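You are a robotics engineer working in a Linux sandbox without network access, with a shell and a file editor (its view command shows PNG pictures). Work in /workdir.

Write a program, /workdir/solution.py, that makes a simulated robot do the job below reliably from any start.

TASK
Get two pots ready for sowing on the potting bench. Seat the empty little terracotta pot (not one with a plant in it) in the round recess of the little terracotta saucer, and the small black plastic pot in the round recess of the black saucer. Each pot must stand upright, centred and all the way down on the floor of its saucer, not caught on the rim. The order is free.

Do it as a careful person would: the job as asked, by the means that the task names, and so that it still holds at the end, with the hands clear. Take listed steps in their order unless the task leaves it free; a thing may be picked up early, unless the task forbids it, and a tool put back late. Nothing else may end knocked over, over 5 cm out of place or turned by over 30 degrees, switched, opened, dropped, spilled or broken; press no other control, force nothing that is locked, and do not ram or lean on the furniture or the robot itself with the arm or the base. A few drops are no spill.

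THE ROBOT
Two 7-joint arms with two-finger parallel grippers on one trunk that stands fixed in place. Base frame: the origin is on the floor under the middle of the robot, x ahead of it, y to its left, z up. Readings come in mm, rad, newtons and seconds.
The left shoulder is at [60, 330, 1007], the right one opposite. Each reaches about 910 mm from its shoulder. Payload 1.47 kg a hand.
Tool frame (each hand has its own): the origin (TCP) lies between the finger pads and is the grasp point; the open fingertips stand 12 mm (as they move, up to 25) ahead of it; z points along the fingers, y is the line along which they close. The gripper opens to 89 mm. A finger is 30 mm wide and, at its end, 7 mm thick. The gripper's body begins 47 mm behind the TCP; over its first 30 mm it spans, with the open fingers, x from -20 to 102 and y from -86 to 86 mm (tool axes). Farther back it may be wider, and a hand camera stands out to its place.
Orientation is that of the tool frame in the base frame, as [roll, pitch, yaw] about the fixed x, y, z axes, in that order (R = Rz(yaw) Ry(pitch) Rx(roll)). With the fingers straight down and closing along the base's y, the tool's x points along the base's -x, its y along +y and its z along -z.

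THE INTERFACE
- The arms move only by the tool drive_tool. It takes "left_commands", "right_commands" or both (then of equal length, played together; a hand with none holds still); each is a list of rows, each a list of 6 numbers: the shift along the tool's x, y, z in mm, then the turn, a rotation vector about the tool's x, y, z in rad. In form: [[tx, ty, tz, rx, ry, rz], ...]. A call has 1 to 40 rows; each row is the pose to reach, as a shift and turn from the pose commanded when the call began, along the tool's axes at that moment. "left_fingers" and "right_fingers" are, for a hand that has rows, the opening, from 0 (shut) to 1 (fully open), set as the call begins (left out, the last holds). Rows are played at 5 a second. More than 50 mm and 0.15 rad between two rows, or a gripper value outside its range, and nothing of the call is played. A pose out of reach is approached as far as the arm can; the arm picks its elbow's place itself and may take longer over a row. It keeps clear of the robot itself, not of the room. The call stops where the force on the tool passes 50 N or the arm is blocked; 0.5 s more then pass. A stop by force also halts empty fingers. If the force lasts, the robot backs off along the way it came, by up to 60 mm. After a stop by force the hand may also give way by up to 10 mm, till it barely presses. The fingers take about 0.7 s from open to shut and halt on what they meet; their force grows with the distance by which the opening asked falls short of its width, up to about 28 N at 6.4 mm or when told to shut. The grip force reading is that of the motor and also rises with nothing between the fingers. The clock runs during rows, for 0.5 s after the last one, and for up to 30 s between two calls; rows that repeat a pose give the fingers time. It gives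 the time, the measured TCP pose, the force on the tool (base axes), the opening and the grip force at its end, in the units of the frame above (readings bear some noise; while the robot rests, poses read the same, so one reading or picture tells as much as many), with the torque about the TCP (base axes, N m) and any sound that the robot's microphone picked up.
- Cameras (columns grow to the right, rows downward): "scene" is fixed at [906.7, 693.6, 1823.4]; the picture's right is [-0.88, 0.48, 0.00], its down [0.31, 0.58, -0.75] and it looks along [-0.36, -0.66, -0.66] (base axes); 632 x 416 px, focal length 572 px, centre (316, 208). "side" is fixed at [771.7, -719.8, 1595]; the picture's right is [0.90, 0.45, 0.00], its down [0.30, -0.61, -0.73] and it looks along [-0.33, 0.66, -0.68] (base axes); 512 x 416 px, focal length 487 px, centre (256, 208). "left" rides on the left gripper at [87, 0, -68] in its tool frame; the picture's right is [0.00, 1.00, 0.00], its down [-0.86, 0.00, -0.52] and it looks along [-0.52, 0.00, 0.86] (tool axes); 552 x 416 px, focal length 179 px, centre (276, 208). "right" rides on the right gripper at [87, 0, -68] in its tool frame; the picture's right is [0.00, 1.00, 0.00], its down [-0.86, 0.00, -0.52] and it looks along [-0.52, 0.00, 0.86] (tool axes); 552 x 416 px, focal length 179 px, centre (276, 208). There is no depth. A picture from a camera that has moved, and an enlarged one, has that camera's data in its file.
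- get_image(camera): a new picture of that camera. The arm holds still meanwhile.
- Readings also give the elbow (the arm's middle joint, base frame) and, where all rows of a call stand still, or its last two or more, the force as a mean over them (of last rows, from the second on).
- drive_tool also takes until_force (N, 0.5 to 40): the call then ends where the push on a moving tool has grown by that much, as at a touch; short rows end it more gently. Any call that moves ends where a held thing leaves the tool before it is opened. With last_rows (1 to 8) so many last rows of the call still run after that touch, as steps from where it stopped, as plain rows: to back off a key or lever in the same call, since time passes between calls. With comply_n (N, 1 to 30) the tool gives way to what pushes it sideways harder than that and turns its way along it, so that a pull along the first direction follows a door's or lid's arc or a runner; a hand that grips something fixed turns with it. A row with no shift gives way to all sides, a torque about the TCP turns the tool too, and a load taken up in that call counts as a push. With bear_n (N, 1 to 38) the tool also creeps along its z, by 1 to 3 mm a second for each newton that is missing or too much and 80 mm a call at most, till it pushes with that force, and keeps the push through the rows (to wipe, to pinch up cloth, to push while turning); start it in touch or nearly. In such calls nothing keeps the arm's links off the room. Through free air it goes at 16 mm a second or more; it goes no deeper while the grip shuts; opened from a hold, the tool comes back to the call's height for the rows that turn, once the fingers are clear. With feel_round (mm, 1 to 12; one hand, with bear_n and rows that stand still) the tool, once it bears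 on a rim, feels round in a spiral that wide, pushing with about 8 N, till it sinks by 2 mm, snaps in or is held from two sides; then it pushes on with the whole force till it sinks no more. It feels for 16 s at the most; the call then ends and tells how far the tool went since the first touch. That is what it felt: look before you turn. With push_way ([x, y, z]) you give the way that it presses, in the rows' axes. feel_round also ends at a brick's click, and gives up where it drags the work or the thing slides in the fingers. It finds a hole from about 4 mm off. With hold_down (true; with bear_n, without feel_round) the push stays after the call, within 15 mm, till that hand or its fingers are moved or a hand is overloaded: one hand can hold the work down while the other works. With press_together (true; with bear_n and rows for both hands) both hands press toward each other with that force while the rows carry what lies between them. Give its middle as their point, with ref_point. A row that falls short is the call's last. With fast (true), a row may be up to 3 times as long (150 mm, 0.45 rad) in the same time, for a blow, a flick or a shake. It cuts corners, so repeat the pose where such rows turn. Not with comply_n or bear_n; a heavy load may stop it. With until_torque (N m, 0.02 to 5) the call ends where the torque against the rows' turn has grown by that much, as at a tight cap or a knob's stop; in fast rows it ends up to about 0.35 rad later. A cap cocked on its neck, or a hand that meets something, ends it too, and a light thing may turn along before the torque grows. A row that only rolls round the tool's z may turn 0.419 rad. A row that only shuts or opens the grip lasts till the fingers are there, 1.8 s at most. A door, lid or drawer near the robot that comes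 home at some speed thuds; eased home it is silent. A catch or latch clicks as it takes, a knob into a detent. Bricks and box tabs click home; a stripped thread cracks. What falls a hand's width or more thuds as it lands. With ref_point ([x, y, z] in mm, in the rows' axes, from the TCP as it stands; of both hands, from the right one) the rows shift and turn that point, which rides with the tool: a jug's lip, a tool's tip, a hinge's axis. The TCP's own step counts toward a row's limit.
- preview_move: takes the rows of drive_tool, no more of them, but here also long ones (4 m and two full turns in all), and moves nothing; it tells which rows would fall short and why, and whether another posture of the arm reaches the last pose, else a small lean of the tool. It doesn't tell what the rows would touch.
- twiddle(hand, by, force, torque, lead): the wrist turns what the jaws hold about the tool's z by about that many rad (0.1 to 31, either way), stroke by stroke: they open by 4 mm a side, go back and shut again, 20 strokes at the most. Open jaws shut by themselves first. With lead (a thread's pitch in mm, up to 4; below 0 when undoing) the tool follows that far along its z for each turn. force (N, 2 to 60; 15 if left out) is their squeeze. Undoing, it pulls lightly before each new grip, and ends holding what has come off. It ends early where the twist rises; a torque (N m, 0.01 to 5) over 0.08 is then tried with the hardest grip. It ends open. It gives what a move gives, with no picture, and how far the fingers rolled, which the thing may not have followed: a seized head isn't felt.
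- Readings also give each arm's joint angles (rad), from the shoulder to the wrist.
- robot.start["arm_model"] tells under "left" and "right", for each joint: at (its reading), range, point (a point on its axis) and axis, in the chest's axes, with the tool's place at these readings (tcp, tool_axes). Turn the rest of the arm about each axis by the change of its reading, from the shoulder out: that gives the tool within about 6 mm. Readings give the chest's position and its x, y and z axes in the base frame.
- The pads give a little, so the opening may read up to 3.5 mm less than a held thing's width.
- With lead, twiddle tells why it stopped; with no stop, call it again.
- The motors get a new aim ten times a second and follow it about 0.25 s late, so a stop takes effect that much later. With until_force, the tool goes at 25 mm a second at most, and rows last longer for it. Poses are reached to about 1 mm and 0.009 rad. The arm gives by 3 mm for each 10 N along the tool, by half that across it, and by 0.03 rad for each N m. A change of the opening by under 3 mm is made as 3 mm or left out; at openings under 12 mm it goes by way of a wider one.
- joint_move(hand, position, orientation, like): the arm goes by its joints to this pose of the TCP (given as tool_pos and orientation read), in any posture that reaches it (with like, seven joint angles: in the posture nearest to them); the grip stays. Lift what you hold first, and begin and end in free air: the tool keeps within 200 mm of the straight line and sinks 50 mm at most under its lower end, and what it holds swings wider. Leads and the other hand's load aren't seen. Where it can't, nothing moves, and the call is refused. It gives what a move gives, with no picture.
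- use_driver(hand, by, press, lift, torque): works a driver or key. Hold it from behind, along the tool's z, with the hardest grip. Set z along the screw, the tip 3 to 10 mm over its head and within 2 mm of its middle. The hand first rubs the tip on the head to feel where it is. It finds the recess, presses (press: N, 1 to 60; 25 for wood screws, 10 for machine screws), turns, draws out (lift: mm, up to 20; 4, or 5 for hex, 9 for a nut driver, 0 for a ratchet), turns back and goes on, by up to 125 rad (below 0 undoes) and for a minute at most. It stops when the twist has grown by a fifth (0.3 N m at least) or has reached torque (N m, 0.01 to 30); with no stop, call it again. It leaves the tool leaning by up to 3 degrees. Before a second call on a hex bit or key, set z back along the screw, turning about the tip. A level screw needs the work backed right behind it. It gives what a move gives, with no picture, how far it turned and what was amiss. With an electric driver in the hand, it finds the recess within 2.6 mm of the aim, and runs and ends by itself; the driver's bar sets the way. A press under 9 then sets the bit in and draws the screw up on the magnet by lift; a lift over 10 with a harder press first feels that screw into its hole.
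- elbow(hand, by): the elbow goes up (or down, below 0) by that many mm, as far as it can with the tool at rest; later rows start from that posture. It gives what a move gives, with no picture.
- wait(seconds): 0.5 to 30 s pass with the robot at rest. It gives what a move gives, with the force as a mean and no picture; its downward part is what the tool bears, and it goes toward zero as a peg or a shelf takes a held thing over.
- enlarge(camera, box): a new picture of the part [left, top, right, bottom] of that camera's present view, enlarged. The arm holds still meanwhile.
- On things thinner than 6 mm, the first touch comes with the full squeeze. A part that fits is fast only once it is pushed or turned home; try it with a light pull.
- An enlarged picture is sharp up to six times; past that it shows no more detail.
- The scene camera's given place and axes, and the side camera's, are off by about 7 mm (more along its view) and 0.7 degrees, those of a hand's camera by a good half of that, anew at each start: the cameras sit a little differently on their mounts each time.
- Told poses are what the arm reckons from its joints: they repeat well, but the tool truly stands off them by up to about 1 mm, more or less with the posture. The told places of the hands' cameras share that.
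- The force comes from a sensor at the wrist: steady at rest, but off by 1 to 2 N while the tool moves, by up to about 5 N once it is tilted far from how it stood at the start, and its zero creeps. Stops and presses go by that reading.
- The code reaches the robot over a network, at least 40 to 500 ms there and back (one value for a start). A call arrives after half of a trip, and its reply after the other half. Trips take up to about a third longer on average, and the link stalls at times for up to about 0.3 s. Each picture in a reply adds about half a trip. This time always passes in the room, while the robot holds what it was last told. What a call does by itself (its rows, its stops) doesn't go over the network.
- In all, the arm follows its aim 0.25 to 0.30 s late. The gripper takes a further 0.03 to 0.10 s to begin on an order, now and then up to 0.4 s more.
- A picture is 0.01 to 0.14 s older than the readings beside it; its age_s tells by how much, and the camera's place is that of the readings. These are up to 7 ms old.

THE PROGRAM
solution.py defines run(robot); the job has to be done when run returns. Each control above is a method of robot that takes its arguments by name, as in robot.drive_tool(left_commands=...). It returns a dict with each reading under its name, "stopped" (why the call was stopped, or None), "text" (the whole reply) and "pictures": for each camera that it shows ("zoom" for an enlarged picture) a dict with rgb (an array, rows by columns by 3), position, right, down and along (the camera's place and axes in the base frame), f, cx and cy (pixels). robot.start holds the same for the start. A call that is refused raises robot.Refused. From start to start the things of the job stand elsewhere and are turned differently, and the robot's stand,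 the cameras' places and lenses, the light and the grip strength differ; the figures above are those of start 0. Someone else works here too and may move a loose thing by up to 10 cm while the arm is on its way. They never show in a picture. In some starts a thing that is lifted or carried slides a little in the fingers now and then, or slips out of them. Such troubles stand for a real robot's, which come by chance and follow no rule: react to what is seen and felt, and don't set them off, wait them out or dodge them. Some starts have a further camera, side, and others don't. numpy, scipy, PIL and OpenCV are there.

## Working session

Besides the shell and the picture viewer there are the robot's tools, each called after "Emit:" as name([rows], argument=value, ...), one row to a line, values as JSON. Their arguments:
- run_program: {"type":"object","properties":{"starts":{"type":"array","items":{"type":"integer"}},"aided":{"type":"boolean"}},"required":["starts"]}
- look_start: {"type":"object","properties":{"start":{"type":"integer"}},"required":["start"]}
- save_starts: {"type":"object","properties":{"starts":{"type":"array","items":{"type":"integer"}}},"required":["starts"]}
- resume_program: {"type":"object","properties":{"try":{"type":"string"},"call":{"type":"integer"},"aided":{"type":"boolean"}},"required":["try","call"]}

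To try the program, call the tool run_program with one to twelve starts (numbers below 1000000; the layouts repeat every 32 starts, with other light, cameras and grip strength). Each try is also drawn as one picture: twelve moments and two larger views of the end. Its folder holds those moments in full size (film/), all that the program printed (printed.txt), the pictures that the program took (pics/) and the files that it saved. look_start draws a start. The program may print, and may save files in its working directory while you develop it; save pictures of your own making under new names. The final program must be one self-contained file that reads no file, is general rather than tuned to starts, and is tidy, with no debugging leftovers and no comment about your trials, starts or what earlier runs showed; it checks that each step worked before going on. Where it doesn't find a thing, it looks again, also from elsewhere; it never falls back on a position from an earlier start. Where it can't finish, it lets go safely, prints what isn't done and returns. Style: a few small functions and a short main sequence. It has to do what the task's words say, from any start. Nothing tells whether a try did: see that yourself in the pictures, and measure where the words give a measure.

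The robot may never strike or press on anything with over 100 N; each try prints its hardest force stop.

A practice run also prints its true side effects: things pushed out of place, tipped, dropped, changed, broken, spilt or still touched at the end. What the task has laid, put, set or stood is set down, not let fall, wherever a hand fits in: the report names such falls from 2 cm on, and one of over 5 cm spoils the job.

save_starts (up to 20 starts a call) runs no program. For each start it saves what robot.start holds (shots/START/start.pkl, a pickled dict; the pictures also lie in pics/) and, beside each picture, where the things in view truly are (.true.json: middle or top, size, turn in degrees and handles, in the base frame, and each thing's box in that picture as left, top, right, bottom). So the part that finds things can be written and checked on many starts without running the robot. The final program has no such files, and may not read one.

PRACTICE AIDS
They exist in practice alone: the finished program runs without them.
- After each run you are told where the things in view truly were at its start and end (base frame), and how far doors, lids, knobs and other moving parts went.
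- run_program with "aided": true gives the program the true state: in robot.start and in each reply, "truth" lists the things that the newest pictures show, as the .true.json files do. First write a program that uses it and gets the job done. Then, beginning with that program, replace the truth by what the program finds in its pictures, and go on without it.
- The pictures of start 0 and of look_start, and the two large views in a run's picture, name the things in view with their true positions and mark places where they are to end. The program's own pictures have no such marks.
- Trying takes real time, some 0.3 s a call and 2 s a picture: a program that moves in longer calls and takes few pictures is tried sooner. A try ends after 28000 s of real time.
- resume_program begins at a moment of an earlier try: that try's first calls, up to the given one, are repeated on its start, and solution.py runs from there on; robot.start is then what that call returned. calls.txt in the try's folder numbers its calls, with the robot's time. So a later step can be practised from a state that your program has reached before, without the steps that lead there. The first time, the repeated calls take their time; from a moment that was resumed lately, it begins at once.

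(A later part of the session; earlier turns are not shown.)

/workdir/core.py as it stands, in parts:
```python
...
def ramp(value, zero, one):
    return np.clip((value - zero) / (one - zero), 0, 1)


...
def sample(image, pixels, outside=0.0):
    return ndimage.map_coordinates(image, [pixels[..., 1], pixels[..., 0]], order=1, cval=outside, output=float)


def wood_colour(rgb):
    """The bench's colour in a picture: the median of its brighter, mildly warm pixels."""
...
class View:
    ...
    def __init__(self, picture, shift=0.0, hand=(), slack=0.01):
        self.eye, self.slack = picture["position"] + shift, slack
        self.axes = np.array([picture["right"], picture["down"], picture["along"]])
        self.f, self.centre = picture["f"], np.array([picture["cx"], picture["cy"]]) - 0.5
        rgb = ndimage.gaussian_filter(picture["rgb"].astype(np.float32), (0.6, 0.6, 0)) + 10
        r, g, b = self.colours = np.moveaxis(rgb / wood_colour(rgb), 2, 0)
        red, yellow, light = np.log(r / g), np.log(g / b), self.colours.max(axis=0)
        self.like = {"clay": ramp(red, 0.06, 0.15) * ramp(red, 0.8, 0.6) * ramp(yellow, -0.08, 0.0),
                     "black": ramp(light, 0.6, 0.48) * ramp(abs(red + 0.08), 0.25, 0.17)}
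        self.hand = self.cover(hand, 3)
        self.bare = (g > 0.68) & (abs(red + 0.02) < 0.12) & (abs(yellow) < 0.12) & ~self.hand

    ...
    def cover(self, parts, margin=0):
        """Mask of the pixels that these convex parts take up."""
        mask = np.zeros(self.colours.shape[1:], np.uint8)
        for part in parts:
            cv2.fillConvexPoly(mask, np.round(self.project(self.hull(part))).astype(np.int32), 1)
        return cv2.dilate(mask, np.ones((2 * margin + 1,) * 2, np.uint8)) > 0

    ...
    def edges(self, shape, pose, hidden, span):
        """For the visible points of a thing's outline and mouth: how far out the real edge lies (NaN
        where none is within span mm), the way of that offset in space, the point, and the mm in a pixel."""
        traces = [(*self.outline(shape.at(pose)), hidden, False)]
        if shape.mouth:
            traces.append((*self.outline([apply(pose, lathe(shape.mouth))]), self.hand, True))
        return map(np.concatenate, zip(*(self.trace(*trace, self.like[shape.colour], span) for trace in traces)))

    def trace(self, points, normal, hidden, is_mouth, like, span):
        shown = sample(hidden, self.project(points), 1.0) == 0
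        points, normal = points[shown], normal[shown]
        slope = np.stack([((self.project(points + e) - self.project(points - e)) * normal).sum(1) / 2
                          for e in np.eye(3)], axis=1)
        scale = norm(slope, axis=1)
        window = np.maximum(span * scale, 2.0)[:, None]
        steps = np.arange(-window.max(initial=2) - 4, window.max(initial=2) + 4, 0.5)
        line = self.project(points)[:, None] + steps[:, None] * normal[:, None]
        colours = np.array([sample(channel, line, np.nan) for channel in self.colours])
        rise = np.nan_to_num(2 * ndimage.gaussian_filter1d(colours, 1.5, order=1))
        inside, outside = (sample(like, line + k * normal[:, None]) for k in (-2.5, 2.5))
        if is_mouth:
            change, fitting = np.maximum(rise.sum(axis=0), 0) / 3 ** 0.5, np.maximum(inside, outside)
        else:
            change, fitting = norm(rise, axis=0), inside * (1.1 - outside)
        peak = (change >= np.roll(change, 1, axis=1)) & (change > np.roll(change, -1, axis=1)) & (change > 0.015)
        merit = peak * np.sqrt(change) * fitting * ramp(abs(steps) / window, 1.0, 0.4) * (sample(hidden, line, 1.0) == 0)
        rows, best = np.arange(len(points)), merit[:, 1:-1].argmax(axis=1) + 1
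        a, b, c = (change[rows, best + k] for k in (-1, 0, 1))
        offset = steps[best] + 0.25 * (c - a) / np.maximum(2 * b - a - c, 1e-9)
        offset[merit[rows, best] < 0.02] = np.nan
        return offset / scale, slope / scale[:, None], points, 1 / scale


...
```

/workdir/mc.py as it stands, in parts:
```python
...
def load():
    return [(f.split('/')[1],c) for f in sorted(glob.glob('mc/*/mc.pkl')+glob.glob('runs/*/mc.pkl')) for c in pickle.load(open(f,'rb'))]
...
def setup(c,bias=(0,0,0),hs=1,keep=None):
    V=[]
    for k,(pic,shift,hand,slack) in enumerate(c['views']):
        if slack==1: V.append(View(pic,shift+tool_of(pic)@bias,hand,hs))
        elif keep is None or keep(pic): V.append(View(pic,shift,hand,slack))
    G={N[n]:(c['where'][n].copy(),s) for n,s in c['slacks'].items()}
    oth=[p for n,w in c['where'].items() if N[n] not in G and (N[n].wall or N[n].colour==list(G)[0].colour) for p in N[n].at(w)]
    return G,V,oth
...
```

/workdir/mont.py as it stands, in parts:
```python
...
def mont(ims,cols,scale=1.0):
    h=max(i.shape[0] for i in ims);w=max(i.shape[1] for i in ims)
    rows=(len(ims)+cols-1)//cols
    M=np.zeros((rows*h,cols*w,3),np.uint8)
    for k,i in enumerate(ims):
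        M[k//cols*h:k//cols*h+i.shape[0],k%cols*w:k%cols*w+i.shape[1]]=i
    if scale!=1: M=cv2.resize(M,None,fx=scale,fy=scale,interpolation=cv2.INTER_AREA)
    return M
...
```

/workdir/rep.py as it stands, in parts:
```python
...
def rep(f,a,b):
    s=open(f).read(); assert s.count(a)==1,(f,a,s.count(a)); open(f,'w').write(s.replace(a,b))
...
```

```bash
cd /workdir && cat src/c_task.py
```

```text
# ---------------------------------------------------------------- finding the things

def grid(low, high, step):
    x, y = np.mgrid[low[0]:high[0]:step, low[1]:high[1]:step]
    return np.dstack([x, y, np.full(x.shape, BENCH)])


def likely_spots(cell, shape):
    """The few spots on the whole bench where the views together speak most for a thing."""
    spots, others = grid(*WORKSPACE, 6), [] if shape.wall else cell.others(shape)
    scores = [matches(shape, spots.reshape(-1, 3), view, others).reshape(spots.shape[:2]) for view in cell.views.values()]
    evidence = sum(ndimage.maximum_filter(score, 5) - UNSURE + 0.1 * score for score in scores)
    for _ in range(3):
        if evidence.max() > 0.15:
            best = spots.reshape(-1, 3)[evidence.argmax()]
            evidence[norm(spots - best, axis=2) < 50] = 0
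            yield frame(best)


def sight(cell, shape, near, view):
    """The pose that one view gives for a thing that stands about there, and the share confirmed."""
    others, spots = cell.others(shape), grid(near[:2, 3] - 36, near[:2, 3] + 37, 3).reshape(-1, 3)
    for saucer in JOBS.values():
        if shape.wall and saucer in cell.where and apart(near, cell.where[saucer]) < 30:
            spots[:, 2] += saucer.floor
    scores = matches(shape, spots, view, others)
    guess = frame(spots[scores.argmax()])
    if scores.max() < UNSURE + 0.05:
        return guess, np.nan if scores.mean() > UNSURE / 2 else 0.0
    pose, share = fit({shape: (guess, STANDING)}, [view], others)[shape]
    if shape.wall and share < 0.85:
        leaning, better = fit({shape: (guess, LOOSE)}, [view], others)[shape]
        if 0.08 < tilt_of(leaning) < 0.4 and 0 < leaning[2, 3] - BENCH < 30 and better > max(share + 0.1, 0.8):
            return leaning, better
    return pose, share


def locate(cell, shape, near):
    """Place a thing that stands about there, if the views agree on it; sharper views count more.
    Returns the pose that each confirming camera gives."""
    sights = {camera: sight(cell, shape, near, view) for camera, view in cell.views.items()}
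    distance = {camera: norm(view.eye - near[:3, 3]) for camera, view in cell.views.items()}
    votes = [(share - 0.5) * (cell.views[camera].f / distance[camera]) ** 2 for camera, (_, share) in sights.items()]
    seen = {camera: pose for camera, (pose, share) in sights.items() if share >= CONFIRMED}
    if not seen or np.nansum(votes) < 0:
        return {}
    cell.where[shape] = seen[min(seen, key=distance.get)]
    return seen


def survey(cell, shapes):
    """Look for things in the newest views: where they were, else anywhere. Returns those not found."""
    return [shape for shape in shapes if not any(
        locate(cell, shape, near) for near in chain([cell.where[shape]] if shape in cell.where else [],
                                                    likely_spots(cell, shape)))]


def find_things(cell, shapes):
    """Survey the bench, and look from elsewhere for as long as one of the things is missing."""
    missing = survey(cell, shapes)
    for (ahead, out), arm in product(((440, -200), (440, 120)), cell.arms):
        if missing:
            for other in cell.arms:
                other.park()
            arm.travel(arm.pointing(arm.shoulder + [ahead, out * np.sign(arm.shoulder[1]), 150], -UP))
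            cell.refresh(*cell.arms)
            missing = survey(cell, missing)
    for shape in missing:
        cell.where.pop(shape, None)


def measure(cell, slacks, views):
    """Refine where a pot and its saucer are from several views at once. Returns the shares confirmed."""
    found = fit({shape: (cell.where[shape], slack) for shape, slack in slacks.items()}, views, cell.others(*slacks))
    cell.where |= {shape: pose for shape, (pose, share) in found.items() if share >= CONFIRMED}
    return {shape: share for shape, (_, share) in found.items()}


# ---------------------------------------------------------------- planning

@dataclass
class Plan:
    arm: Arm
    grip: np.ndarray        # the tool in the pot's frame, at the wall that the pot's x points to
    pick: np.ndarray        # the tool's pose at the pick
    cost: float
    direct: bool = True     # whether this arm takes the pot all the way


def grip_on(pot, pitch, flipped):
    """A pinch on the pot's wall, with the fingers along the wall and pitched about their closing line."""
    radius, height, slope = pot.wall
    down_the_wall = frame([radius, 0, height], [0, np.pi + slope, 0])
    return down_the_wall @ frame(turn=UP * (np.pi / 2 if flipped else -np.pi / 2)) @ frame(turn=[0, pitch, 0])


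def hover(tool):
    return tool @ frame(-HOVER * UP)


def strain(arm, tool):
    """How awkward a tool pose is for the arm; 100 or more is out of reach."""
    stretch, roll = arm.posture(tool)
    spare = arm.length - stretch
    return (2 * ramp(spare, 130, 15) ** 2 + 4 * ramp(stretch, 340, 200) + 2 * ramp(abs(roll), 1.7, 2.4)
            + 100 * (spare < 15 or abs(roll) > 2.4))


def crowding(cell, pot, tool):
    """How near the hand comes to the bench, the other pot or anything else at a tool pose."""
    points = apply(tool, HAND_POINTS)
    cost = 0.15 * (~cell.is_clear(points)).sum() + 100 * (points[:, 2].min() < BENCH + 15)
    for other in JOBS:
        if other is not pot and other in cell.where:
            local = apply(inv(cell.where[other]), points)
            gap = np.maximum(norm(local[:, :2], axis=1) - 55, local[:, 2] - other.height).min()
            cost += 8 * ramp(gap, 35, 0) ** 2
    return cost


def best_side(cell, arm, pot, pose, grip):
    """The cost and the tool pose of the best way round a pot at this pose, for this arm and grip."""
    options = []
    for azimuth in np.linspace(0, 2 * np.pi, 24, endpoint=False):
        tool = pose @ frame(turn=azimuth * UP) @ grip
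        cost = max(strain(arm, t) for t in (tool, hover(tool), frame(CARRY * UP) @ tool))
        if cost < 100:
            outward = (pose[:3, 3] - arm.shoulder) / norm(pose[:3, 3] - arm.shoulder)
            cost += crowding(cell, pot, tool) + 0.02 * (tool[:3, 3] - pose[:3, 3]) @ outward + 1
        options.append((cost, tool))
    return min(options, key=lambda option: option[0])


def plan_grip(cell, pot, start, goal):
    """The best arm and pinch for taking the pot from one pose to another."""
    plans = []
    for arm in cell.arms:
        for pitch in (0, -0.2, 0.25, 0.5, 0.7):
            for flipped in (False, True):
                grip = grip_on(pot, pitch, flipped)
                cost, pick = best_side(cell, arm, pot, start, grip)
                cost += best_side(cell, arm, pot, goal, grip)[0] + 5 * abs(pitch) + 8 * max(-pitch, 0)
                cost += 0.15 * abs(arm.posture(pick)[1] - arm.roll()) + 0.001 * apart(arm.pose, pick)
                plans.append(Plan(arm, grip, pick, cost))
    return min(plans, key=lambda plan: plan.cost)


def lift_needed(where, pot, spots):
    """How high the pot's foot has to be carried at these spots: low, unless the other pot is there."""
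    lift = np.full(spots.shape[:-1], CARRY)
    for other in JOBS:
        if other is not pot and other in where:
            distance = norm(spots[..., :2] - apply(where[other], UP * other.height / 2)[:2], axis=-1)
            lift += other.height * ramp(distance, 132, 118)
    return lift


def route(cell, where, pot, goal, arm=None):
    """The cost and the spots of the best way for the pot: over bare bench and round other things."""
    spots = grid(*WORKSPACE, 10)
    ends = [norm(spots[..., :2] - pose[:2, 3], axis=2) for pose in (where[pot], goal)]
    clear = ndimage.binary_closing(cell.is_clear(spots)) | (np.minimum(*ends) < 70)
    toll = 1 + 8 * ramp(10 * ndimage.distance_transform_edt(clear), 85, 20) ** 2
    toll += 0.4 * (ndimage.maximum_filter(lift_needed(where, pot, spots), 3) - CARRY)
    if arm:
        farthest = max(norm(pose[:2, 3] - arm.shoulder[:2]) for pose in (where[pot], goal))
        toll += 20 * ramp(norm(spots[..., :2] - arm.shoulder[:2], axis=2) - max(farthest, 680), 5, 30)
    toll[[0, -1]] = toll[:, [0, -1]] = 1e4
    toll, width = toll.ravel(), spots.shape[1]
    steps = {1: 1.0, width: 1.0, width - 1: 2 ** 0.5, width + 1: 2 ** 0.5}
    graph = sparse.diags([5 * size * (toll[k:] + toll[:-k]) for k, size in steps.items()], list(steps))
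    cost, onward = dijkstra(graph.tocsr(), directed=False, indices=ends[1].argmin(), return_predecessors=True)
    cells = [ends[0].argmin()]
    while onward[cells[-1]] >= 0:
        cells.append(onward[cells[-1]])
    return cost[cells[0]], ndimage.uniform_filter1d(spots.reshape(-1, 3)[cells], 5, axis=0, mode="nearest")


def seat_of(cell, pot):
    """The pose of the pot when it stands in its saucer."""
    return frame(cell.where[JOBS[pot]][:3, 3] + JOBS[pot].floor * UP)


def free_spot(cell, pot, start):
    """A bare place on the pot's way to its saucer, as near to both arms as can be."""
    spots = route(cell, cell.where | {pot: start}, pot, seat_of(cell, pot))[1]
    cost = np.max([norm(spots - arm.shoulder, axis=1) for arm in cell.arms], axis=0)
    cost += 500 * np.mean(~cell.is_clear(spots[:, None] + lathe((20, 0), (50, 0))), axis=1)
    for shape, pose in cell.where.items():
        if shape is not pot:
            cost += 1000 * ramp(norm(spots - pose[:3, 3], axis=1), 135, 100)
    return frame(spots[cost.argmin()])


def make_plan(cell, pot):
    """Straight into the saucer if one arm reaches both, else to a place where the other arm takes over."""
    start, seat = cell.where[pot], seat_of(cell, pot)
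    plan = plan_grip(cell, pot, start, seat)
    if plan.cost >= 100:
        halfway = free_spot(cell, pot, start)
        plan = plan_grip(cell, pot, start, halfway)
        plan.direct = False
        if max(plan.cost, plan_grip(cell, pot, halfway, seat).cost) >= 100:
            raise Setback(f"the {pot.name} or its saucer is out of reach")
    return plan


def next_pot(cell, pots):
    """The pot to move first so that both have a clear way."""
    def order_cost(first):
        where, total = dict(cell.where), 0.0
        for pot in sorted(pots, key=lambda other: other is not first):
            total += route(cell, where, pot, seat_of(cell, pot))[0]
            where[pot] = seat_of(cell, pot)
        return total
    return min(pots, key=order_cost)


# ---------------------------------------------------------------- the steps

def approach(cell, pot):
    """Hold a hand over the pot and measure it; plan anew if anything has been moved meanwhile."""
    for _ in range(4):
        before, plan = dict(cell.where), make_plan(cell, pot)
        for arm in cell.arms:
            if arm is not plan.arm:
                arm.park()
        plan.arm.travel(hover(plan.pick))
        cell.refresh(plan.arm)
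        seen = locate(cell, pot, before[pot])
        if plan.arm.side in seen:
            cell.align(seen, plan.arm.side)
            survey(cell, [shape for shape in THINGS if shape is not pot])
            if all(apart(cell.where[shape], pose) < 30 for shape, pose in before.items()):
                return plan
        elif survey(cell, [pot]):
            break
    raise Setback(f"the {pot.name} could not be measured")


def is_seated(cell, pot, views, tolerance):
    """Whether these views and close-ups show the pot upright and centred on its saucer's floor."""
    seat = seat_of(cell, pot)
    if apart(cell.where[pot], seat) > 12 or tilt_of(cell.where[pot]) > 0.1:
        return False
    cell.where[pot] = frame([*cell.where[pot][:2, 3], seat[2, 3]])
    shares = measure(cell, dict.fromkeys((pot, JOBS[pot]), (10, 0.3, 0.003)), views + cell.close_ups(pot))
    refuted = any(share < CONFIRMED for share in shares.values())
    return not refuted and apart(cell.where[pot], seat_of(cell, pot)) < tolerance


def pinch_pose(pot_pose, grip, tool):
    """The tool pose that makes this grip on the pot at the side nearest to the given tool pose."""
    x, y, _ = apply(inv(pot_pose), tool[:3, 3])
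    return pot_pose @ frame(turn=np.arctan2(y, x) * UP) @ grip


def inspect(cell, arm, pot, saucer=None):
    """Measure how the pot sits in the hand, and the saucer below it. Returns False if that is gone."""
    cell.where[pot] = arm.pose @ arm.held
    slacks = {pot: LOOSE, saucer: STANDING} if saucer else {pot: LOOSE}
    shares = measure(cell, slacks, [arm.look(), *cell.close_ups(pot)])
    if not (arm.holds() and shares[pot] >= CONFIRMED):
        raise Setback(f"the {pot.name} is no longer firmly in the hand")
    arm.held = inv(arm.pose) @ cell.where[pot]
    return not shares.get(saucer, 1.0) < CONFIRMED


def pick_up(cell, pot, plan):
    """Pinch the pot's wall and lift it."""
    arm = plan.arm
    tool = pinch_pose(cell.where[pot], plan.grip, plan.pick)
    arm.move(hover(tool), opening=AJAR)
    arm.move(tool, step=10, until_force=6)
    if not measure(cell, {pot: (5, 2, 0.01)}, [arm.look()])[pot] >= CONFIRMED:
        raise Setback(f"the {pot.name} is not between the fingers")
    arm.move(pinch_pose(cell.where[pot], plan.grip, tool))
    arm.set_fingers(0)
    if not arm.holds():
        raise Setback(f"the fingers missed the {pot.name}")
    arm.held = inv(arm.pose) @ cell.where[pot]
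    arm.move(frame((BENCH + CARRY - cell.where[pot][2, 3]) * UP) @ arm.pose, step=10)
    inspect(cell, arm, pot)


def upright(pose, position, turn=0.0):
    """The pot's pose straightened, turned about the vertical and put at a position."""
    axis = np.cross(pose[:3, 2], UP)
    result = frame(turn=turn * UP) @ frame(turn=axis / max(norm(axis), 1e-9) * tilt_of(pose)) @ pose
    result[:3, 3] = position
    return result


def carry(cell, arm, pot, goal):
    """Take the held pot, upright and low, to above the goal. Returns False if the arm can't reach it."""
    start, grip = arm.pose @ arm.held, inv(arm.held)
    end = upright(start, goal[:3, 3])
    spots, turn = np.array([goal[:3, 3]]), 0.0
    if apart(start, goal) > 40:
        cost, place = best_side(cell, arm, pot, end, grip)
        if cost >= 100:
            return False
        bearing = np.unwrap([np.arctan2(*(pose[1::-1, 3] - arm.shoulder[1::-1])) for pose in (arm.pose, place)])
        about = bearing[1] - bearing[0] + arm.roll() - arm.posture(place)[1]
        turn = np.unwrap([about, turn_of(place @ arm.held @ inv(end))[2]])[1]
        spots = np.r_[[start[:3, 3]], route(cell, cell.where, pot, goal, arm)[1][2:-2], spots]
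    spots[:, 2] = BENCH + lift_needed(cell.where, pot, spots)
    turns = np.linspace(0, turn, len(spots))
    arm.move(*(upright(start, spot, angle) @ grip for spot, angle in zip(spots, turns)), step=22)
    cell.where[pot] = arm.pose @ arm.held
    return True


def line_up(cell, arm, pot):
    """Bring the held pot above its saucer, following that if it has been moved. Returns whether it is there."""
    for _ in range(5):
        if not carry(cell, arm, pot, seat_of(cell, pot)):
            break
        if not inspect(cell, arm, pot, JOBS[pot]):
            cell.refresh(arm)
            if survey(cell, [JOBS[pot]]):
                break
        elif apart(cell.where[pot], seat_of(cell, pot)) < 6:
            return True
    return False


def hold_above(arm, goal, height):
    arm.move(upright(arm.pose @ arm.held, goal[:3, 3] + height * UP) @ inv(arm.held), step=8, until_force=5)


def touch_down(arm, depth):
    """Lower the hand slowly until what it holds bears on something. Returns whether it did."""
    start = arm.pose
    return arm.play([frame(-down * UP) @ start for down in np.arange(1, depth, 1.2)], until_force=3) is not None


def set_down(cell, arm, pot, goal):
    """Stand the held pot on the goal and draw the fingers out."""
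    hold_above(arm, goal, 6)
    touched = touch_down(arm, 18)
    cell.where[pot] = arm.pose @ arm.held
    if not touched or cell.where[pot][2, 3] > goal[2, 3] + 5:
        raise Setback(f"the {pot.name} did not come down where it should")
    arm.set_fingers(AJAR)
    arm.move(hover(arm.pose), step=15)


def deliver(cell, pot, plan):
    """Move the pot into its saucer or, where this arm can't, to a free place on the way."""
    arm, start = plan.arm, cell.where[pot]
    pick_up(cell, pot, plan)
    if plan.direct and line_up(cell, arm, pot):
        hold_above(arm, seat_of(cell, pot), 9)
        inspect(cell, arm, pot, JOBS[pot])
        set_down(cell, arm, pot, seat_of(cell, pot))
    else:
        halfway = free_spot(cell, pot, start)
        if not carry(cell, arm, pot, halfway):
            raise Setback(f"no free place for the {pot.name} is in reach")
        inspect(cell, arm, pot)
        set_down(cell, arm, pot, halfway)


def seat(cell, pot):
    """Move the pot until it is seen to stand centred in its saucer."""
    for _ in range(4):
        plan = approach(cell, pot)
        if is_seated(cell, pot, [cell.views[plan.arm.side]], CENTRED):
            return
        deliver(cell, pot, plan)
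        if is_seated(cell, pot, [plan.arm.look()], CENTRED):
            return
    raise Setback(f"the {pot.name} is not centred yet")


def withdraw(cell):
    """Set down whatever is held, draw the hands back and take a fresh look."""
    for arm in cell.arms:
        with suppress(Setback, cell.robot.Refused):
            if arm.opening < OPEN - 5:
                arm.play([arm.pose])
                if arm.holds():
                    touch_down(arm, CARRY + 15)
                    arm.set_fingers(AJAR)
                arm.play(glide([arm.pose, hover(arm.pose)], 15))
            arm.park()
    cell.refresh(*cell.arms)


def run(robot):
    cell, todo, tries = Cell(robot), list(JOBS), dict.fromkeys(JOBS, 0)
    for _ in range(ROUNDS):
        try:
            find_things(cell, [*todo, *(JOBS[pot] for pot in todo)])
            while ready := [pot for pot in todo if pot in cell.where and JOBS[pot] in cell.where]:
                pot = next_pot(cell, [pot for pot in ready if tries[pot] < 3] or ready)
                tries[pot] += 1
                seat(cell, pot)
                todo.remove(pot)
        except (Setback, robot.Refused) as trouble:
            print("Looking again:", trouble)
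        withdraw(cell)
        views = [cell.views[arm.side] for arm in cell.arms]
        todo = [pot for pot in JOBS if pot in todo or not is_seated(cell, pot, views, 2 * CENTRED)]
        if not todo:
            break
    for pot, saucer in JOBS.items():
        print(f"The {pot.name} is {'NOT ' if pot in todo else ''}seated in the {saucer.name}.")
```

```bash
cd /workdir && cat src/z_debug.py; cat build.sh; cat mc.py; cat t_mc.py; cat t_mc2.py; ls mc runs
```

```text
# ================= DEBUG
import pickle as _pk, traceback as _tb, time as _time
np.set_printoptions(precision=1, suppress=True, linewidth=200)
_NAMES = {'little clay pot': 'clay pot', 'small plastic plant pot': 'black pot', 'little clay saucer': 'clay saucer', 'black saucer': 'black saucer'}
_TR = {}; _LOG = []; _NOW = [0]
def _note(r):
    for t in r.get('truth') or []:
        if 'top' in t and t['name'] in ('clay saucer', 'black saucer'): _TR[t['name']] = (np.array(t['top'][:2] + [890.]), 0)
        elif t['name'] in _NAMES and 'centre' in t: _TR[_NAMES[t['name']]] = (np.array(t['centre']), t.get('tilt'))
    _NOW[0] = r.get('time', _NOW[0])
class _Rob:
    def __init__(s, r):
        s.r = r; s.start = dict(r.start); s.Refused = r.Refused; s.n = 0; _note(r.start); _LOG.append(('start', {}, r.start))
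        if _NOSIDE: s.start['pictures'] = {k: v for k, v in r.start['pictures'].items() if k != 'side'}
    def __getattr__(s, name):
        def f(**k):
            r = getattr(s.r, name)(**k); s.n += 1; _note(r); _LOG.append((name, k, r))
            if name == 'drive_tool':
                h = 'left' if 'left_commands' in k else 'right'
                if r['stopped'] or 'sound' in r['text'] or k.get(h + '_fingers') == 0:
                    print(f"   #{s.n} {r['time']} {h} n{len(k[h+'_commands'])} {r[h+'_tool_pos']} F{r[h+'_force']} op{r[h+'_opening']} {(r['stopped'] or '')[:110]}", [l for l in r['text'].split('\n') if not l.startswith(('left', 'right', 'chest', 'time', 'stopped'))] or '')
            return r
        return f
def _err(shape, pose):
    if pose is None: return 'None'
    mid = apply(pose, UP * shape.height / 2); t = _TR.get(shape.name)
    return f"{pose[:3,3]} tilt {np.degrees(tilt_of(pose)):.1f}" + (f" ERR {mid - t[0]} truetilt {t[1]}" if t else '')
_SH = [0]
def _wrap(name, show):
    g = globals(); f = g[name]
    def w(*a, **k):
        r = f(*a, **k); m = show(r, *a, **k)
        if m: print(f"[{len(_LOG)-1}] {name}", m)
        return r
    g[name] = w
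_f2 = lambda d: {getattr(k, 'name', k): round(float(v), 2) for k, v in d.items()}
_wrap('sight', lambda r, *a, **k: _SH.append(round(float(r[1]), 2)))
_wrap('locate', lambda r, c, s, near: f"{s.name} near {near[:2,3].astype(int)} -> {_err(s, c.where[s]) if r else None} {_SH[-len(c.views):]}")
_wrap('measure', lambda r, c, sl, v: ' | '.join(f"{s.name} {_err(s, c.where[s])} {r[s]:.2f}" for s in sl))
_wrap('inspect', lambda r, c, arm, s, *a: f"{r} rim in tool {apply(arm.held, UP*s.height)}")
_wrap('make_plan', lambda r, c, s: f"{s.name} {r.arm.side} direct {r.direct} cost {r.cost:.1f} posture {np.array(r.arm.posture(r.pick))} pitch {np.degrees(np.arcsin(r.grip[1,2])):.0f}")
_wrap('is_seated', lambda r, c, s, v, t: f"{s.name} {r} off {c.where[s][:3,3]-seat_of(c,s)[:3,3]}")
_MC = []; _vi = View.__init__; _me = measure
def _vinit(s, picture, shift=0.0, hand=(), slack=0.01):
    _vi(s, picture, shift, hand, slack); s.args = (picture, np.array(shift) + 0, list(hand), slack)
View.__init__ = _vinit
def measure(c, sl, v):
    _MC.append(dict(n=len(_LOG) - 1, slacks={s.name: x for s, x in sl.items()}, where={s.name: p.copy() for s, p in c.where.items()}, views=[x.args for x in v], truth=dict(_TR)))
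    return _me(c, sl, v)
_run = run
def run(robot):
    try: _run(_Rob(robot))
    except Exception: print(_tb.format_exc()); raise
    finally: _pk.dump(_LOG, open('log.pkl', 'wb')); _pk.dump(_MC, open('mc.pkl', 'wb'))
#!/bin/bash
# build.sh [final|debug|noside]
cd /workdir; cat src/a_vision.py src/b_robot.py src/c_task.py > core.py
cp core.py solution.py
if [ "$1" != final ]; then cat src/z_debug.py >> solution.py; [ "$1" = noside ] && echo "_NOSIDE = True" >> solution.py || echo "_NOSIDE = False" >> solution.py; fi
from core import *
import core,pickle,glob,sys
from multiprocessing import Pool
np.set_printoptions(precision=1,suppress=True,linewidth=200)
N={s.name:s for s in THINGS}
def load():
    return [(f.split('/')[1],c) for f in sorted(glob.glob('mc/*/mc.pkl')+glob.glob('runs/*/mc.pkl')) for c in pickle.load(open(f,'rb'))]
def tool_of(pic):
    A=np.array([pic['right'],pic['down'],pic['along']]); M=np.array([[0,1,0],[-.857,0,-.515],[-.515,0,.857]]); return A.T@M
def setup(c,bias=(0,0,0),hs=1,keep=None):
    V=[]
    for k,(pic,shift,hand,slack) in enumerate(c['views']):
        if slack==1: V.append(View(pic,shift+tool_of(pic)@bias,hand,hs))
        elif keep is None or keep(pic): V.append(View(pic,shift,hand,slack))
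    G={N[n]:(c['where'][n].copy(),s) for n,s in c['slacks'].items()}
    oth=[p for n,w in c['where'].items() if N[n] not in G and (N[n].wall or N[n].colour==list(G)[0].colour) for p in N[n].at(w)]
    return G,V,oth
def err(c,s,p): return apply(p,UP*s.height/2)-c['truth'][s.name][0]
from mont import mont
def draw(G,V,oth,r,size=520):
    """overlay; view drifts are refitted with the things fixed"""
    ims=[]
    for v in V:
        P={s:r[s][0] for s in G}; d=np.zeros(3)
        for span in (12,8,5,3,2,2):
            J=[];O=[]
            for s in G:
                near=oth+[p for o in G if o is not s for p in o.at(P[o])]
                off,way,pts,gr=v.edges(s,frame(d)@P[s],v.hand|v.cover([p+d for p in near],3),span); ok=~np.isnan(off); J.append(way[ok]);O.append(off[ok])
            J=np.concatenate(J);O=np.concatenate(O); w=1/(1+(O/max(span/4,.7))**2)**2
            d=d+np.linalg.solve(J.T*w@J+np.eye(3)/v.slack**2*2,J.T*w@O-d/v.slack**2*2)
        b=v.project(np.concatenate([p+d for s in G for p in s.at(P[s])])); b=np.clip(b,0,v.hand.shape[::-1]); c=(b.min(0)+b.max(0))/2; z=size/((b.max(0)-b.min(0)).max()+24)
        M=np.array([[z,0,size/2-z*c[0]],[0,z,size/2-z*c[1]]]); rgb=v.rgb[:,:,::-1].copy(); rgb[v.hand,0]=np.minimum(rgb[v.hand,0].astype(int)+50,255); im=cv2.warpAffine(rgb,M,(size,size),flags=cv2.INTER_CUBIC)
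        f=lambda x:tuple(np.round((M@np.r_[x,1])*8).astype(int))
        for s in G:
            near=oth+[p for o in G if o is not s for p in o.at(P[o])]
            off,way,pts,gr=v.edges(s,frame(d)@P[s],v.hand|v.cover([p+d for p in near],3),2)
            for p,pe,o,g in zip(v.project(pts),v.project(pts+np.nan_to_num(off)[:,None]*way),off,gr):
                if np.isnan(o): cv2.circle(im,f(p),10,(0,0,255),-1,16,3)
                else: cv2.circle(im,f(pe),10,(0,255,0) if abs(o)<2*np.hypot(.4,.6*g) else (255,0,0),-1,16,3)
        cv2.putText(im,str(d),(5,20),0,.6,(255,255,0),2); ims.append(im)
    return ims
_vi=View.__init__
def _v(s,p,*a,**k): _vi(s,p,*a,**k); s.rgb=p['rgb']
View.__init__=_v
from mc import *
C=[x for x in load() if len(x[1]['slacks'])==2]
def job(a):
    k,cfg=a; run,c=C[k]
    old=run<'009'
    G,V,oth=setup(c,(0,0,-1.5 if old else 0),cfg.get('hs',1),cfg.get('keep'))
    pot,sau=list(G); held=G[pot][1][2]>.01
    if cfg.get('sz'):
        G[sau][0][2,3]=BENCH; G[sau]=(G[sau][0],(10,cfg['sz'],.003))
        if not held: G[pot][0][2,3]=BENCH+sau.floor
    r=fit(G,V,oth); a,b=err(c,pot,r[pot][0]),err(c,sau,r[sau][0])
    return np.r_[a-b,held,r[pot][1],r[sau][1],pot is CLAY_POT]
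def scene(p): return p['rgb'].shape[1]==632
def none(p): return False
if __name__=='__main__':
  with Pool(2) as P:
    for cfg in [{},{'sz':.3},{'sz':.3,'hs':2},{'sz':.3,'keep':scene},{'sz':.3,'keep':none}]:
        R=np.array(P.map(job,[(k,cfg) for k in range(len(C))])); d=norm(R[:,:2],axis=1); h=R[:,3]>0; cl=R[:,6]>0
        print({k:getattr(v,'__name__',v) for k,v in cfg.items()},' '.join(f"{n} rms {np.sqrt(np.mean(d[m]**2)):.2f} max {d[m].max():.1f} z {R[m,2].mean():.1f}±{R[m,2].std():.1f} |" for n,m in(('heldC',h&cl),('heldB',h&~cl),('seatC',~h&cl),('seatB',~h&~cl))),np.nanmin(R[:,4:6],0).round(2).tolist())
        if len(sys.argv)>1 and cfg=={'sz':.3}:
            for (run,c),r in zip(C,R):
                if norm(r[:2])>1.6 or min(r[4:6])<.8: print('   ',run,c['n'],len(c['views']),r.round(2).tolist())
from t_mc import *
for k,(run,c) in enumerate(C):
    r=job((k,{'sz':.3,'keep':scene}))
    if norm(r[:2])>2.5: print(run,c['n'],r.round(2).tolist())
ims=[]
for run,c in C:
    if (run,c['n']) in (('008_start3',26),('008_start3',22)):
        G,V,oth=setup(c,(0,0,-1.5)); pot,sau=list(G); G[sau][0][2,3]=BENCH; G[sau]=(G[sau][0],(10,.3,.003)); r=fit(G,V,oth); print([err(c,s,r[s][0]) for s in G]); ims+=draw(G,V,oth,r)
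cv2.imwrite('v/a.png',mont(ims,3))
mc:
008_start3
008_start4
008_start7
008_start8

runs:
004_start0
005_start0
006_start1
006_start2
006_start4
006_start7
007_start0
007_start1
007_start10
007_start3
007_start5
007_start6
007_start8
007_start9
008_start3
008_start4
008_start7
008_start8
```

```bash
cd /workdir && cat > t_raw.py <<'E'
from mc import *
C=[x for x in load() if len(x[1]['slacks'])==2 and 'clay pot' in x[1]['slacks']]
ims=[]
seen=set()
for run,c in C:
    print(run,c['n'],len(c['views']),c['slacks']['clay pot'])
sel=[x for x in C if (x[0],x[1]['n']) in eval(sys.argv[1])]
for run,c in sel:
    for pic,shift,hand,slack in c['views']:
        if slack!=1:
            im=pic['rgb'][:,:,::-1]; print(im.shape,pic['f']); ims.append(cv2.resize(im,(640,int(640*im.shape[0]/im.shape[1])),interpolation=cv2.INTER_CUBIC))
cv2.imwrite('v/a.png',mont(ims,2))
E
python t_raw.py "[('008_start3',26),('008_start3',22)]"; cat mont.py
```

```text
008_start3 18 3 (8, 8, 0.15)
008_start3 22 3 (8, 8, 0.15)
008_start3 26 3 (8, 8, 0.15)
008_start3 33 3 (10, 0.3, 0.003)
008_start3 39 3 (10, 0.3, 0.003)
008_start3 52 3 (8, 8, 0.15)
008_start3 56 3 (8, 8, 0.15)
008_start3 73 3 (10, 0.3, 0.003)
008_start3 110 4 (10, 0.3, 0.003)
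008_start4 19 3 (8, 8, 0.15)
008_start4 23 3 (8, 8, 0.15)
008_start4 30 3 (10, 0.3, 0.003)
008_start4 68 4 (10, 0.3, 0.003)
008_start4 81 4 (10, 0.3, 0.003)
008_start7 46 3 (8, 8, 0.15)
008_start7 50 3 (8, 8, 0.15)
008_start7 57 3 (10, 0.3, 0.003)
008_start7 94 4 (10, 0.3, 0.003)
008_start8 19 3 (8, 8, 0.15)
008_start8 23 3 (8, 8, 0.15)
008_start8 30 3 (10, 0.3, 0.003)
008_start8 67 4 (10, 0.3, 0.003)
(416, 632, 3) 2184.3
(416, 512, 3) 1380.8
(416, 632, 3) 2207.8
(416, 512, 3) 1451.4
import pickle,sys,numpy as np,cv2
def mont(ims,cols,scale=1.0):
    h=max(i.shape[0] for i in ims);w=max(i.shape[1] for i in ims)
    rows=(len(ims)+cols-1)//cols
    M=np.zeros((rows*h,cols*w,3),np.uint8)
    for k,i in enumerate(ims):
        M[k//cols*h:k//cols*h+i.shape[0],k%cols*w:k%cols*w+i.shape[1]]=i
    if scale!=1: M=cv2.resize(M,None,fx=scale,fy=scale,interpolation=cv2.INTER_AREA)
    return M
if __name__=='__main__':
    cam=sys.argv[1]; ids=[int(a) for a in sys.argv[3:]]
    ims=[]
    for i in ids:
        im=pickle.load(open(f'shots/{i}/start.pkl','rb'))['pictures'][cam]['rgb'][:,:,::-1].copy()
        cv2.putText(im,str(i),(5,25),0,0.8,(0,255,255),2); ims.append(im)
    cv2.imwrite(sys.argv[2],mont(ims,3))
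```

View /workdir/v/a.png

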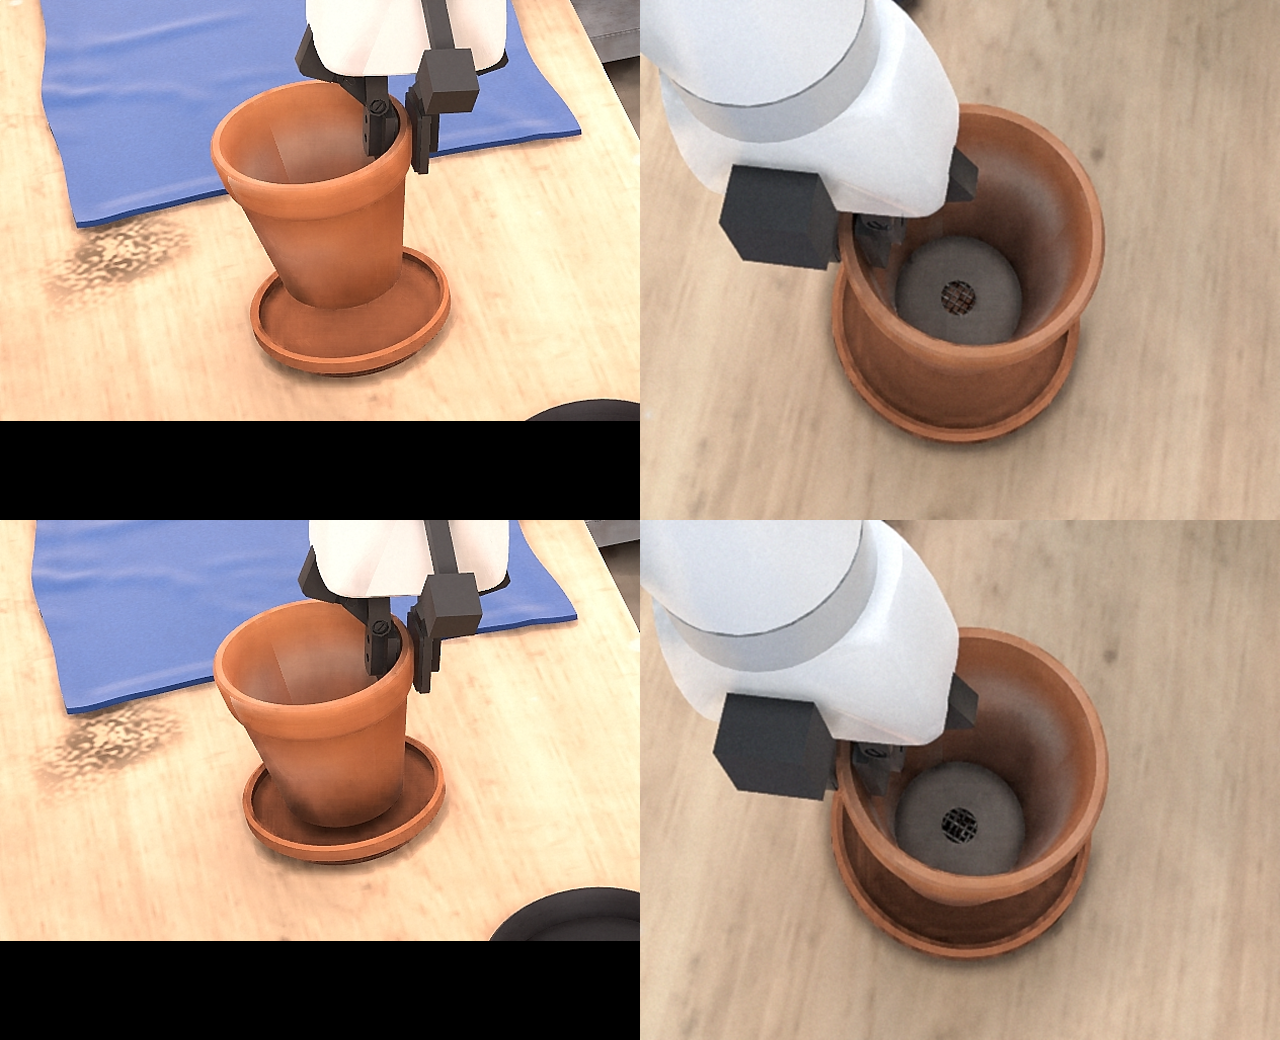

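```bash
cd /workdir && cat > t_like.py <<'E'
from mc import *
C=[x for x in load() if len(x[1]['slacks'])==2 and 'clay pot' in x[1]['slacks']]
ims=[]
sel=[x for x in C if (x[0],x[1]['n']) in eval(sys.argv[1])]
for run,c in sel:
    G,V,oth=setup(c)
    for v in V:
        r,g,b=v.colours
        rs=lambda im: cv2.resize(im,(480,int(480*im.shape[0]/im.shape[1])),interpolation=cv2.INTER_AREA)
        gr=lambda a: np.dstack([np.clip(a*255,0,255).astype(np.uint8)]*3)
        ims+=[rs(v.rgb[:,:,::-1].copy()),rs(gr(v.like['clay'])),rs(gr(np.log(r/g)/.6+.2)),rs(gr(np.log(g/b)/.6+.2))]
        print(wood_colour(v.rgb.astype(float)+10))
cv2.imwrite('v/a.png',mont(ims,4))
E
python t_like.py "[('008_start3',26)]"
```

```text
[265.1 241.  209. ]
[273.9 249.  209. ]
[221. 193. 169.]
```

View /workdir/v/a.png

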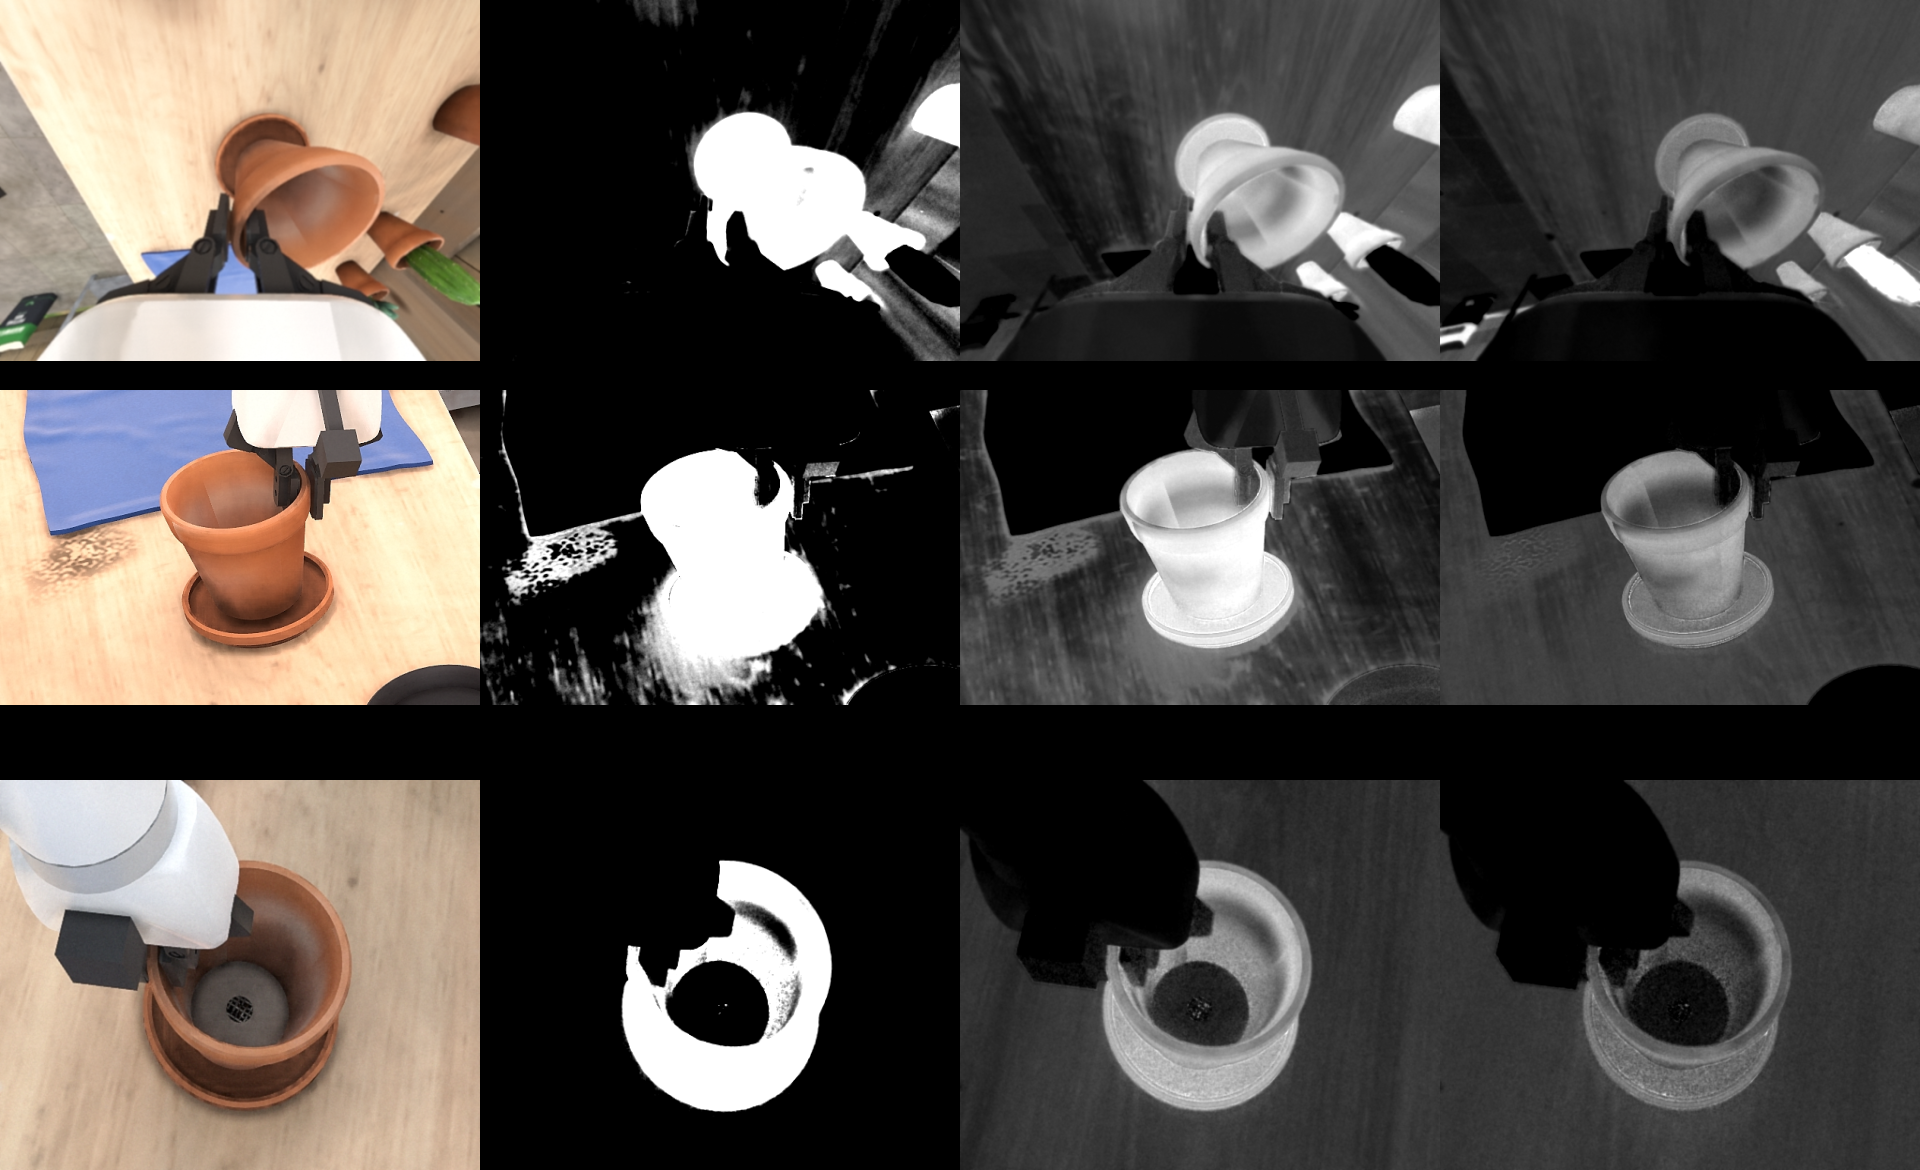

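```bash
cd /workdir && cat rep.py && python - <<'E'
from rep import *
rep(A,'''        self.hand = self.cover(hand, 3)
''','''        self.tone = {"clay": self.like["clay"] * ramp(red, -0.15, 0.55), "black": self.like["black"]}
        self.hand = self.cover(hand, 3)
''')
rep(A,"self.trace(*trace, self.like[shape.colour], span)","self.trace(*trace, self.tone[shape.colour], span)")
rep(A,"def trace(self, points, normal, hidden, is_mouth, like, span):","def trace(self, points, normal, hidden, is_mouth, tone, span):")
rep(A,"(sample(like, line + k * normal[:, None]) for k in (-2.5, 2.5))","(sample(tone, line + k * normal[:, None]) for k in (-2.5, 2.5))")
rep(A,"norm(rise, axis=0), inside * (1.1 - outside)","norm(rise, axis=0), np.maximum(inside - outside, 0) + 0.1 * inside")
E
./build.sh debug; time python t_mc.py v
```

```text
A='/workdir/src/a_vision.py';B='/workdir/src/b_robot.py';C='/workdir/src/c_task.py';Z='/workdir/src/z_debug.py'
def rep(f,a,b):
    s=open(f).read(); assert s.count(a)==1,(f,a,s.count(a)); open(f,'w').write(s.replace(a,b))
def repfn(f,start,end,b):
    s=open(f).read(); i=s.index(start); j=s.index(end,i+1) if end else len(s); open(f,'w').write(s[:i]+b+s[j:])
{} heldC rms 1.23 max 1.7 z 0.3±0.8 | heldB rms 1.28 max 2.0 z 1.4±2.4 | seatC rms 0.67 max 1.0 z 0.7±0.2 | seatB rms 0.77 max 1.3 z 0.1±0.1 | [0.9, 0.93]
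{'sz': 0.3} heldC rms 1.15 max 1.7 z -0.1±0.6 | heldB rms 1.15 max 2.0 z 0.0±0.8 | seatC rms 0.67 max 1.0 z 0.7±0.2 | seatB rms 0.71 max 1.3 z 0.1±0.1 | [0.91, 0.94]
    008_start3 52 3 [-0.53, 1.63, -0.07, 1.0, 0.98, 0.98, 1.0]
    008_start8 51 3 [0.07, -2.05, -0.27, 1.0, 0.95, 1.0, 0.0]
{'sz': 0.3, 'hs': 2} heldC rms 1.17 max 1.6 z 0.0±0.7 | heldB rms 1.06 max 1.8 z 0.6±1.7 | seatC rms 0.67 max 1.0 z 0.7±0.2 | seatB rms 0.74 max 1.3 z 0.1±0.1 | [0.91, 0.95]
{'sz': 0.3, 'keep': 'scene'} heldC rms 0.71 max 1.1 z -0.5±0.7 | heldB rms 1.19 max 2.1 z 0.6±0.9 | seatC rms 0.83 max 1.2 z 0.5±0.2 | seatB rms 1.87 max 5.0 z -0.0±0.1 | [0.85, 0.75]
{'sz': 0.3, 'keep': 'none'} heldC rms 2.12 max 3.9 z -1.3±0.6 | heldB rms 2.28 max 3.7 z -0.5±1.4 | seatC rms 2.45 max 5.3 z 0.5±0.1 | seatB rms 2.74 max 4.4 z -0.0±0.1 | [0.73, 0.63]
real	0m13.117s
user	0m24.967s
sys	0m0.715s
```

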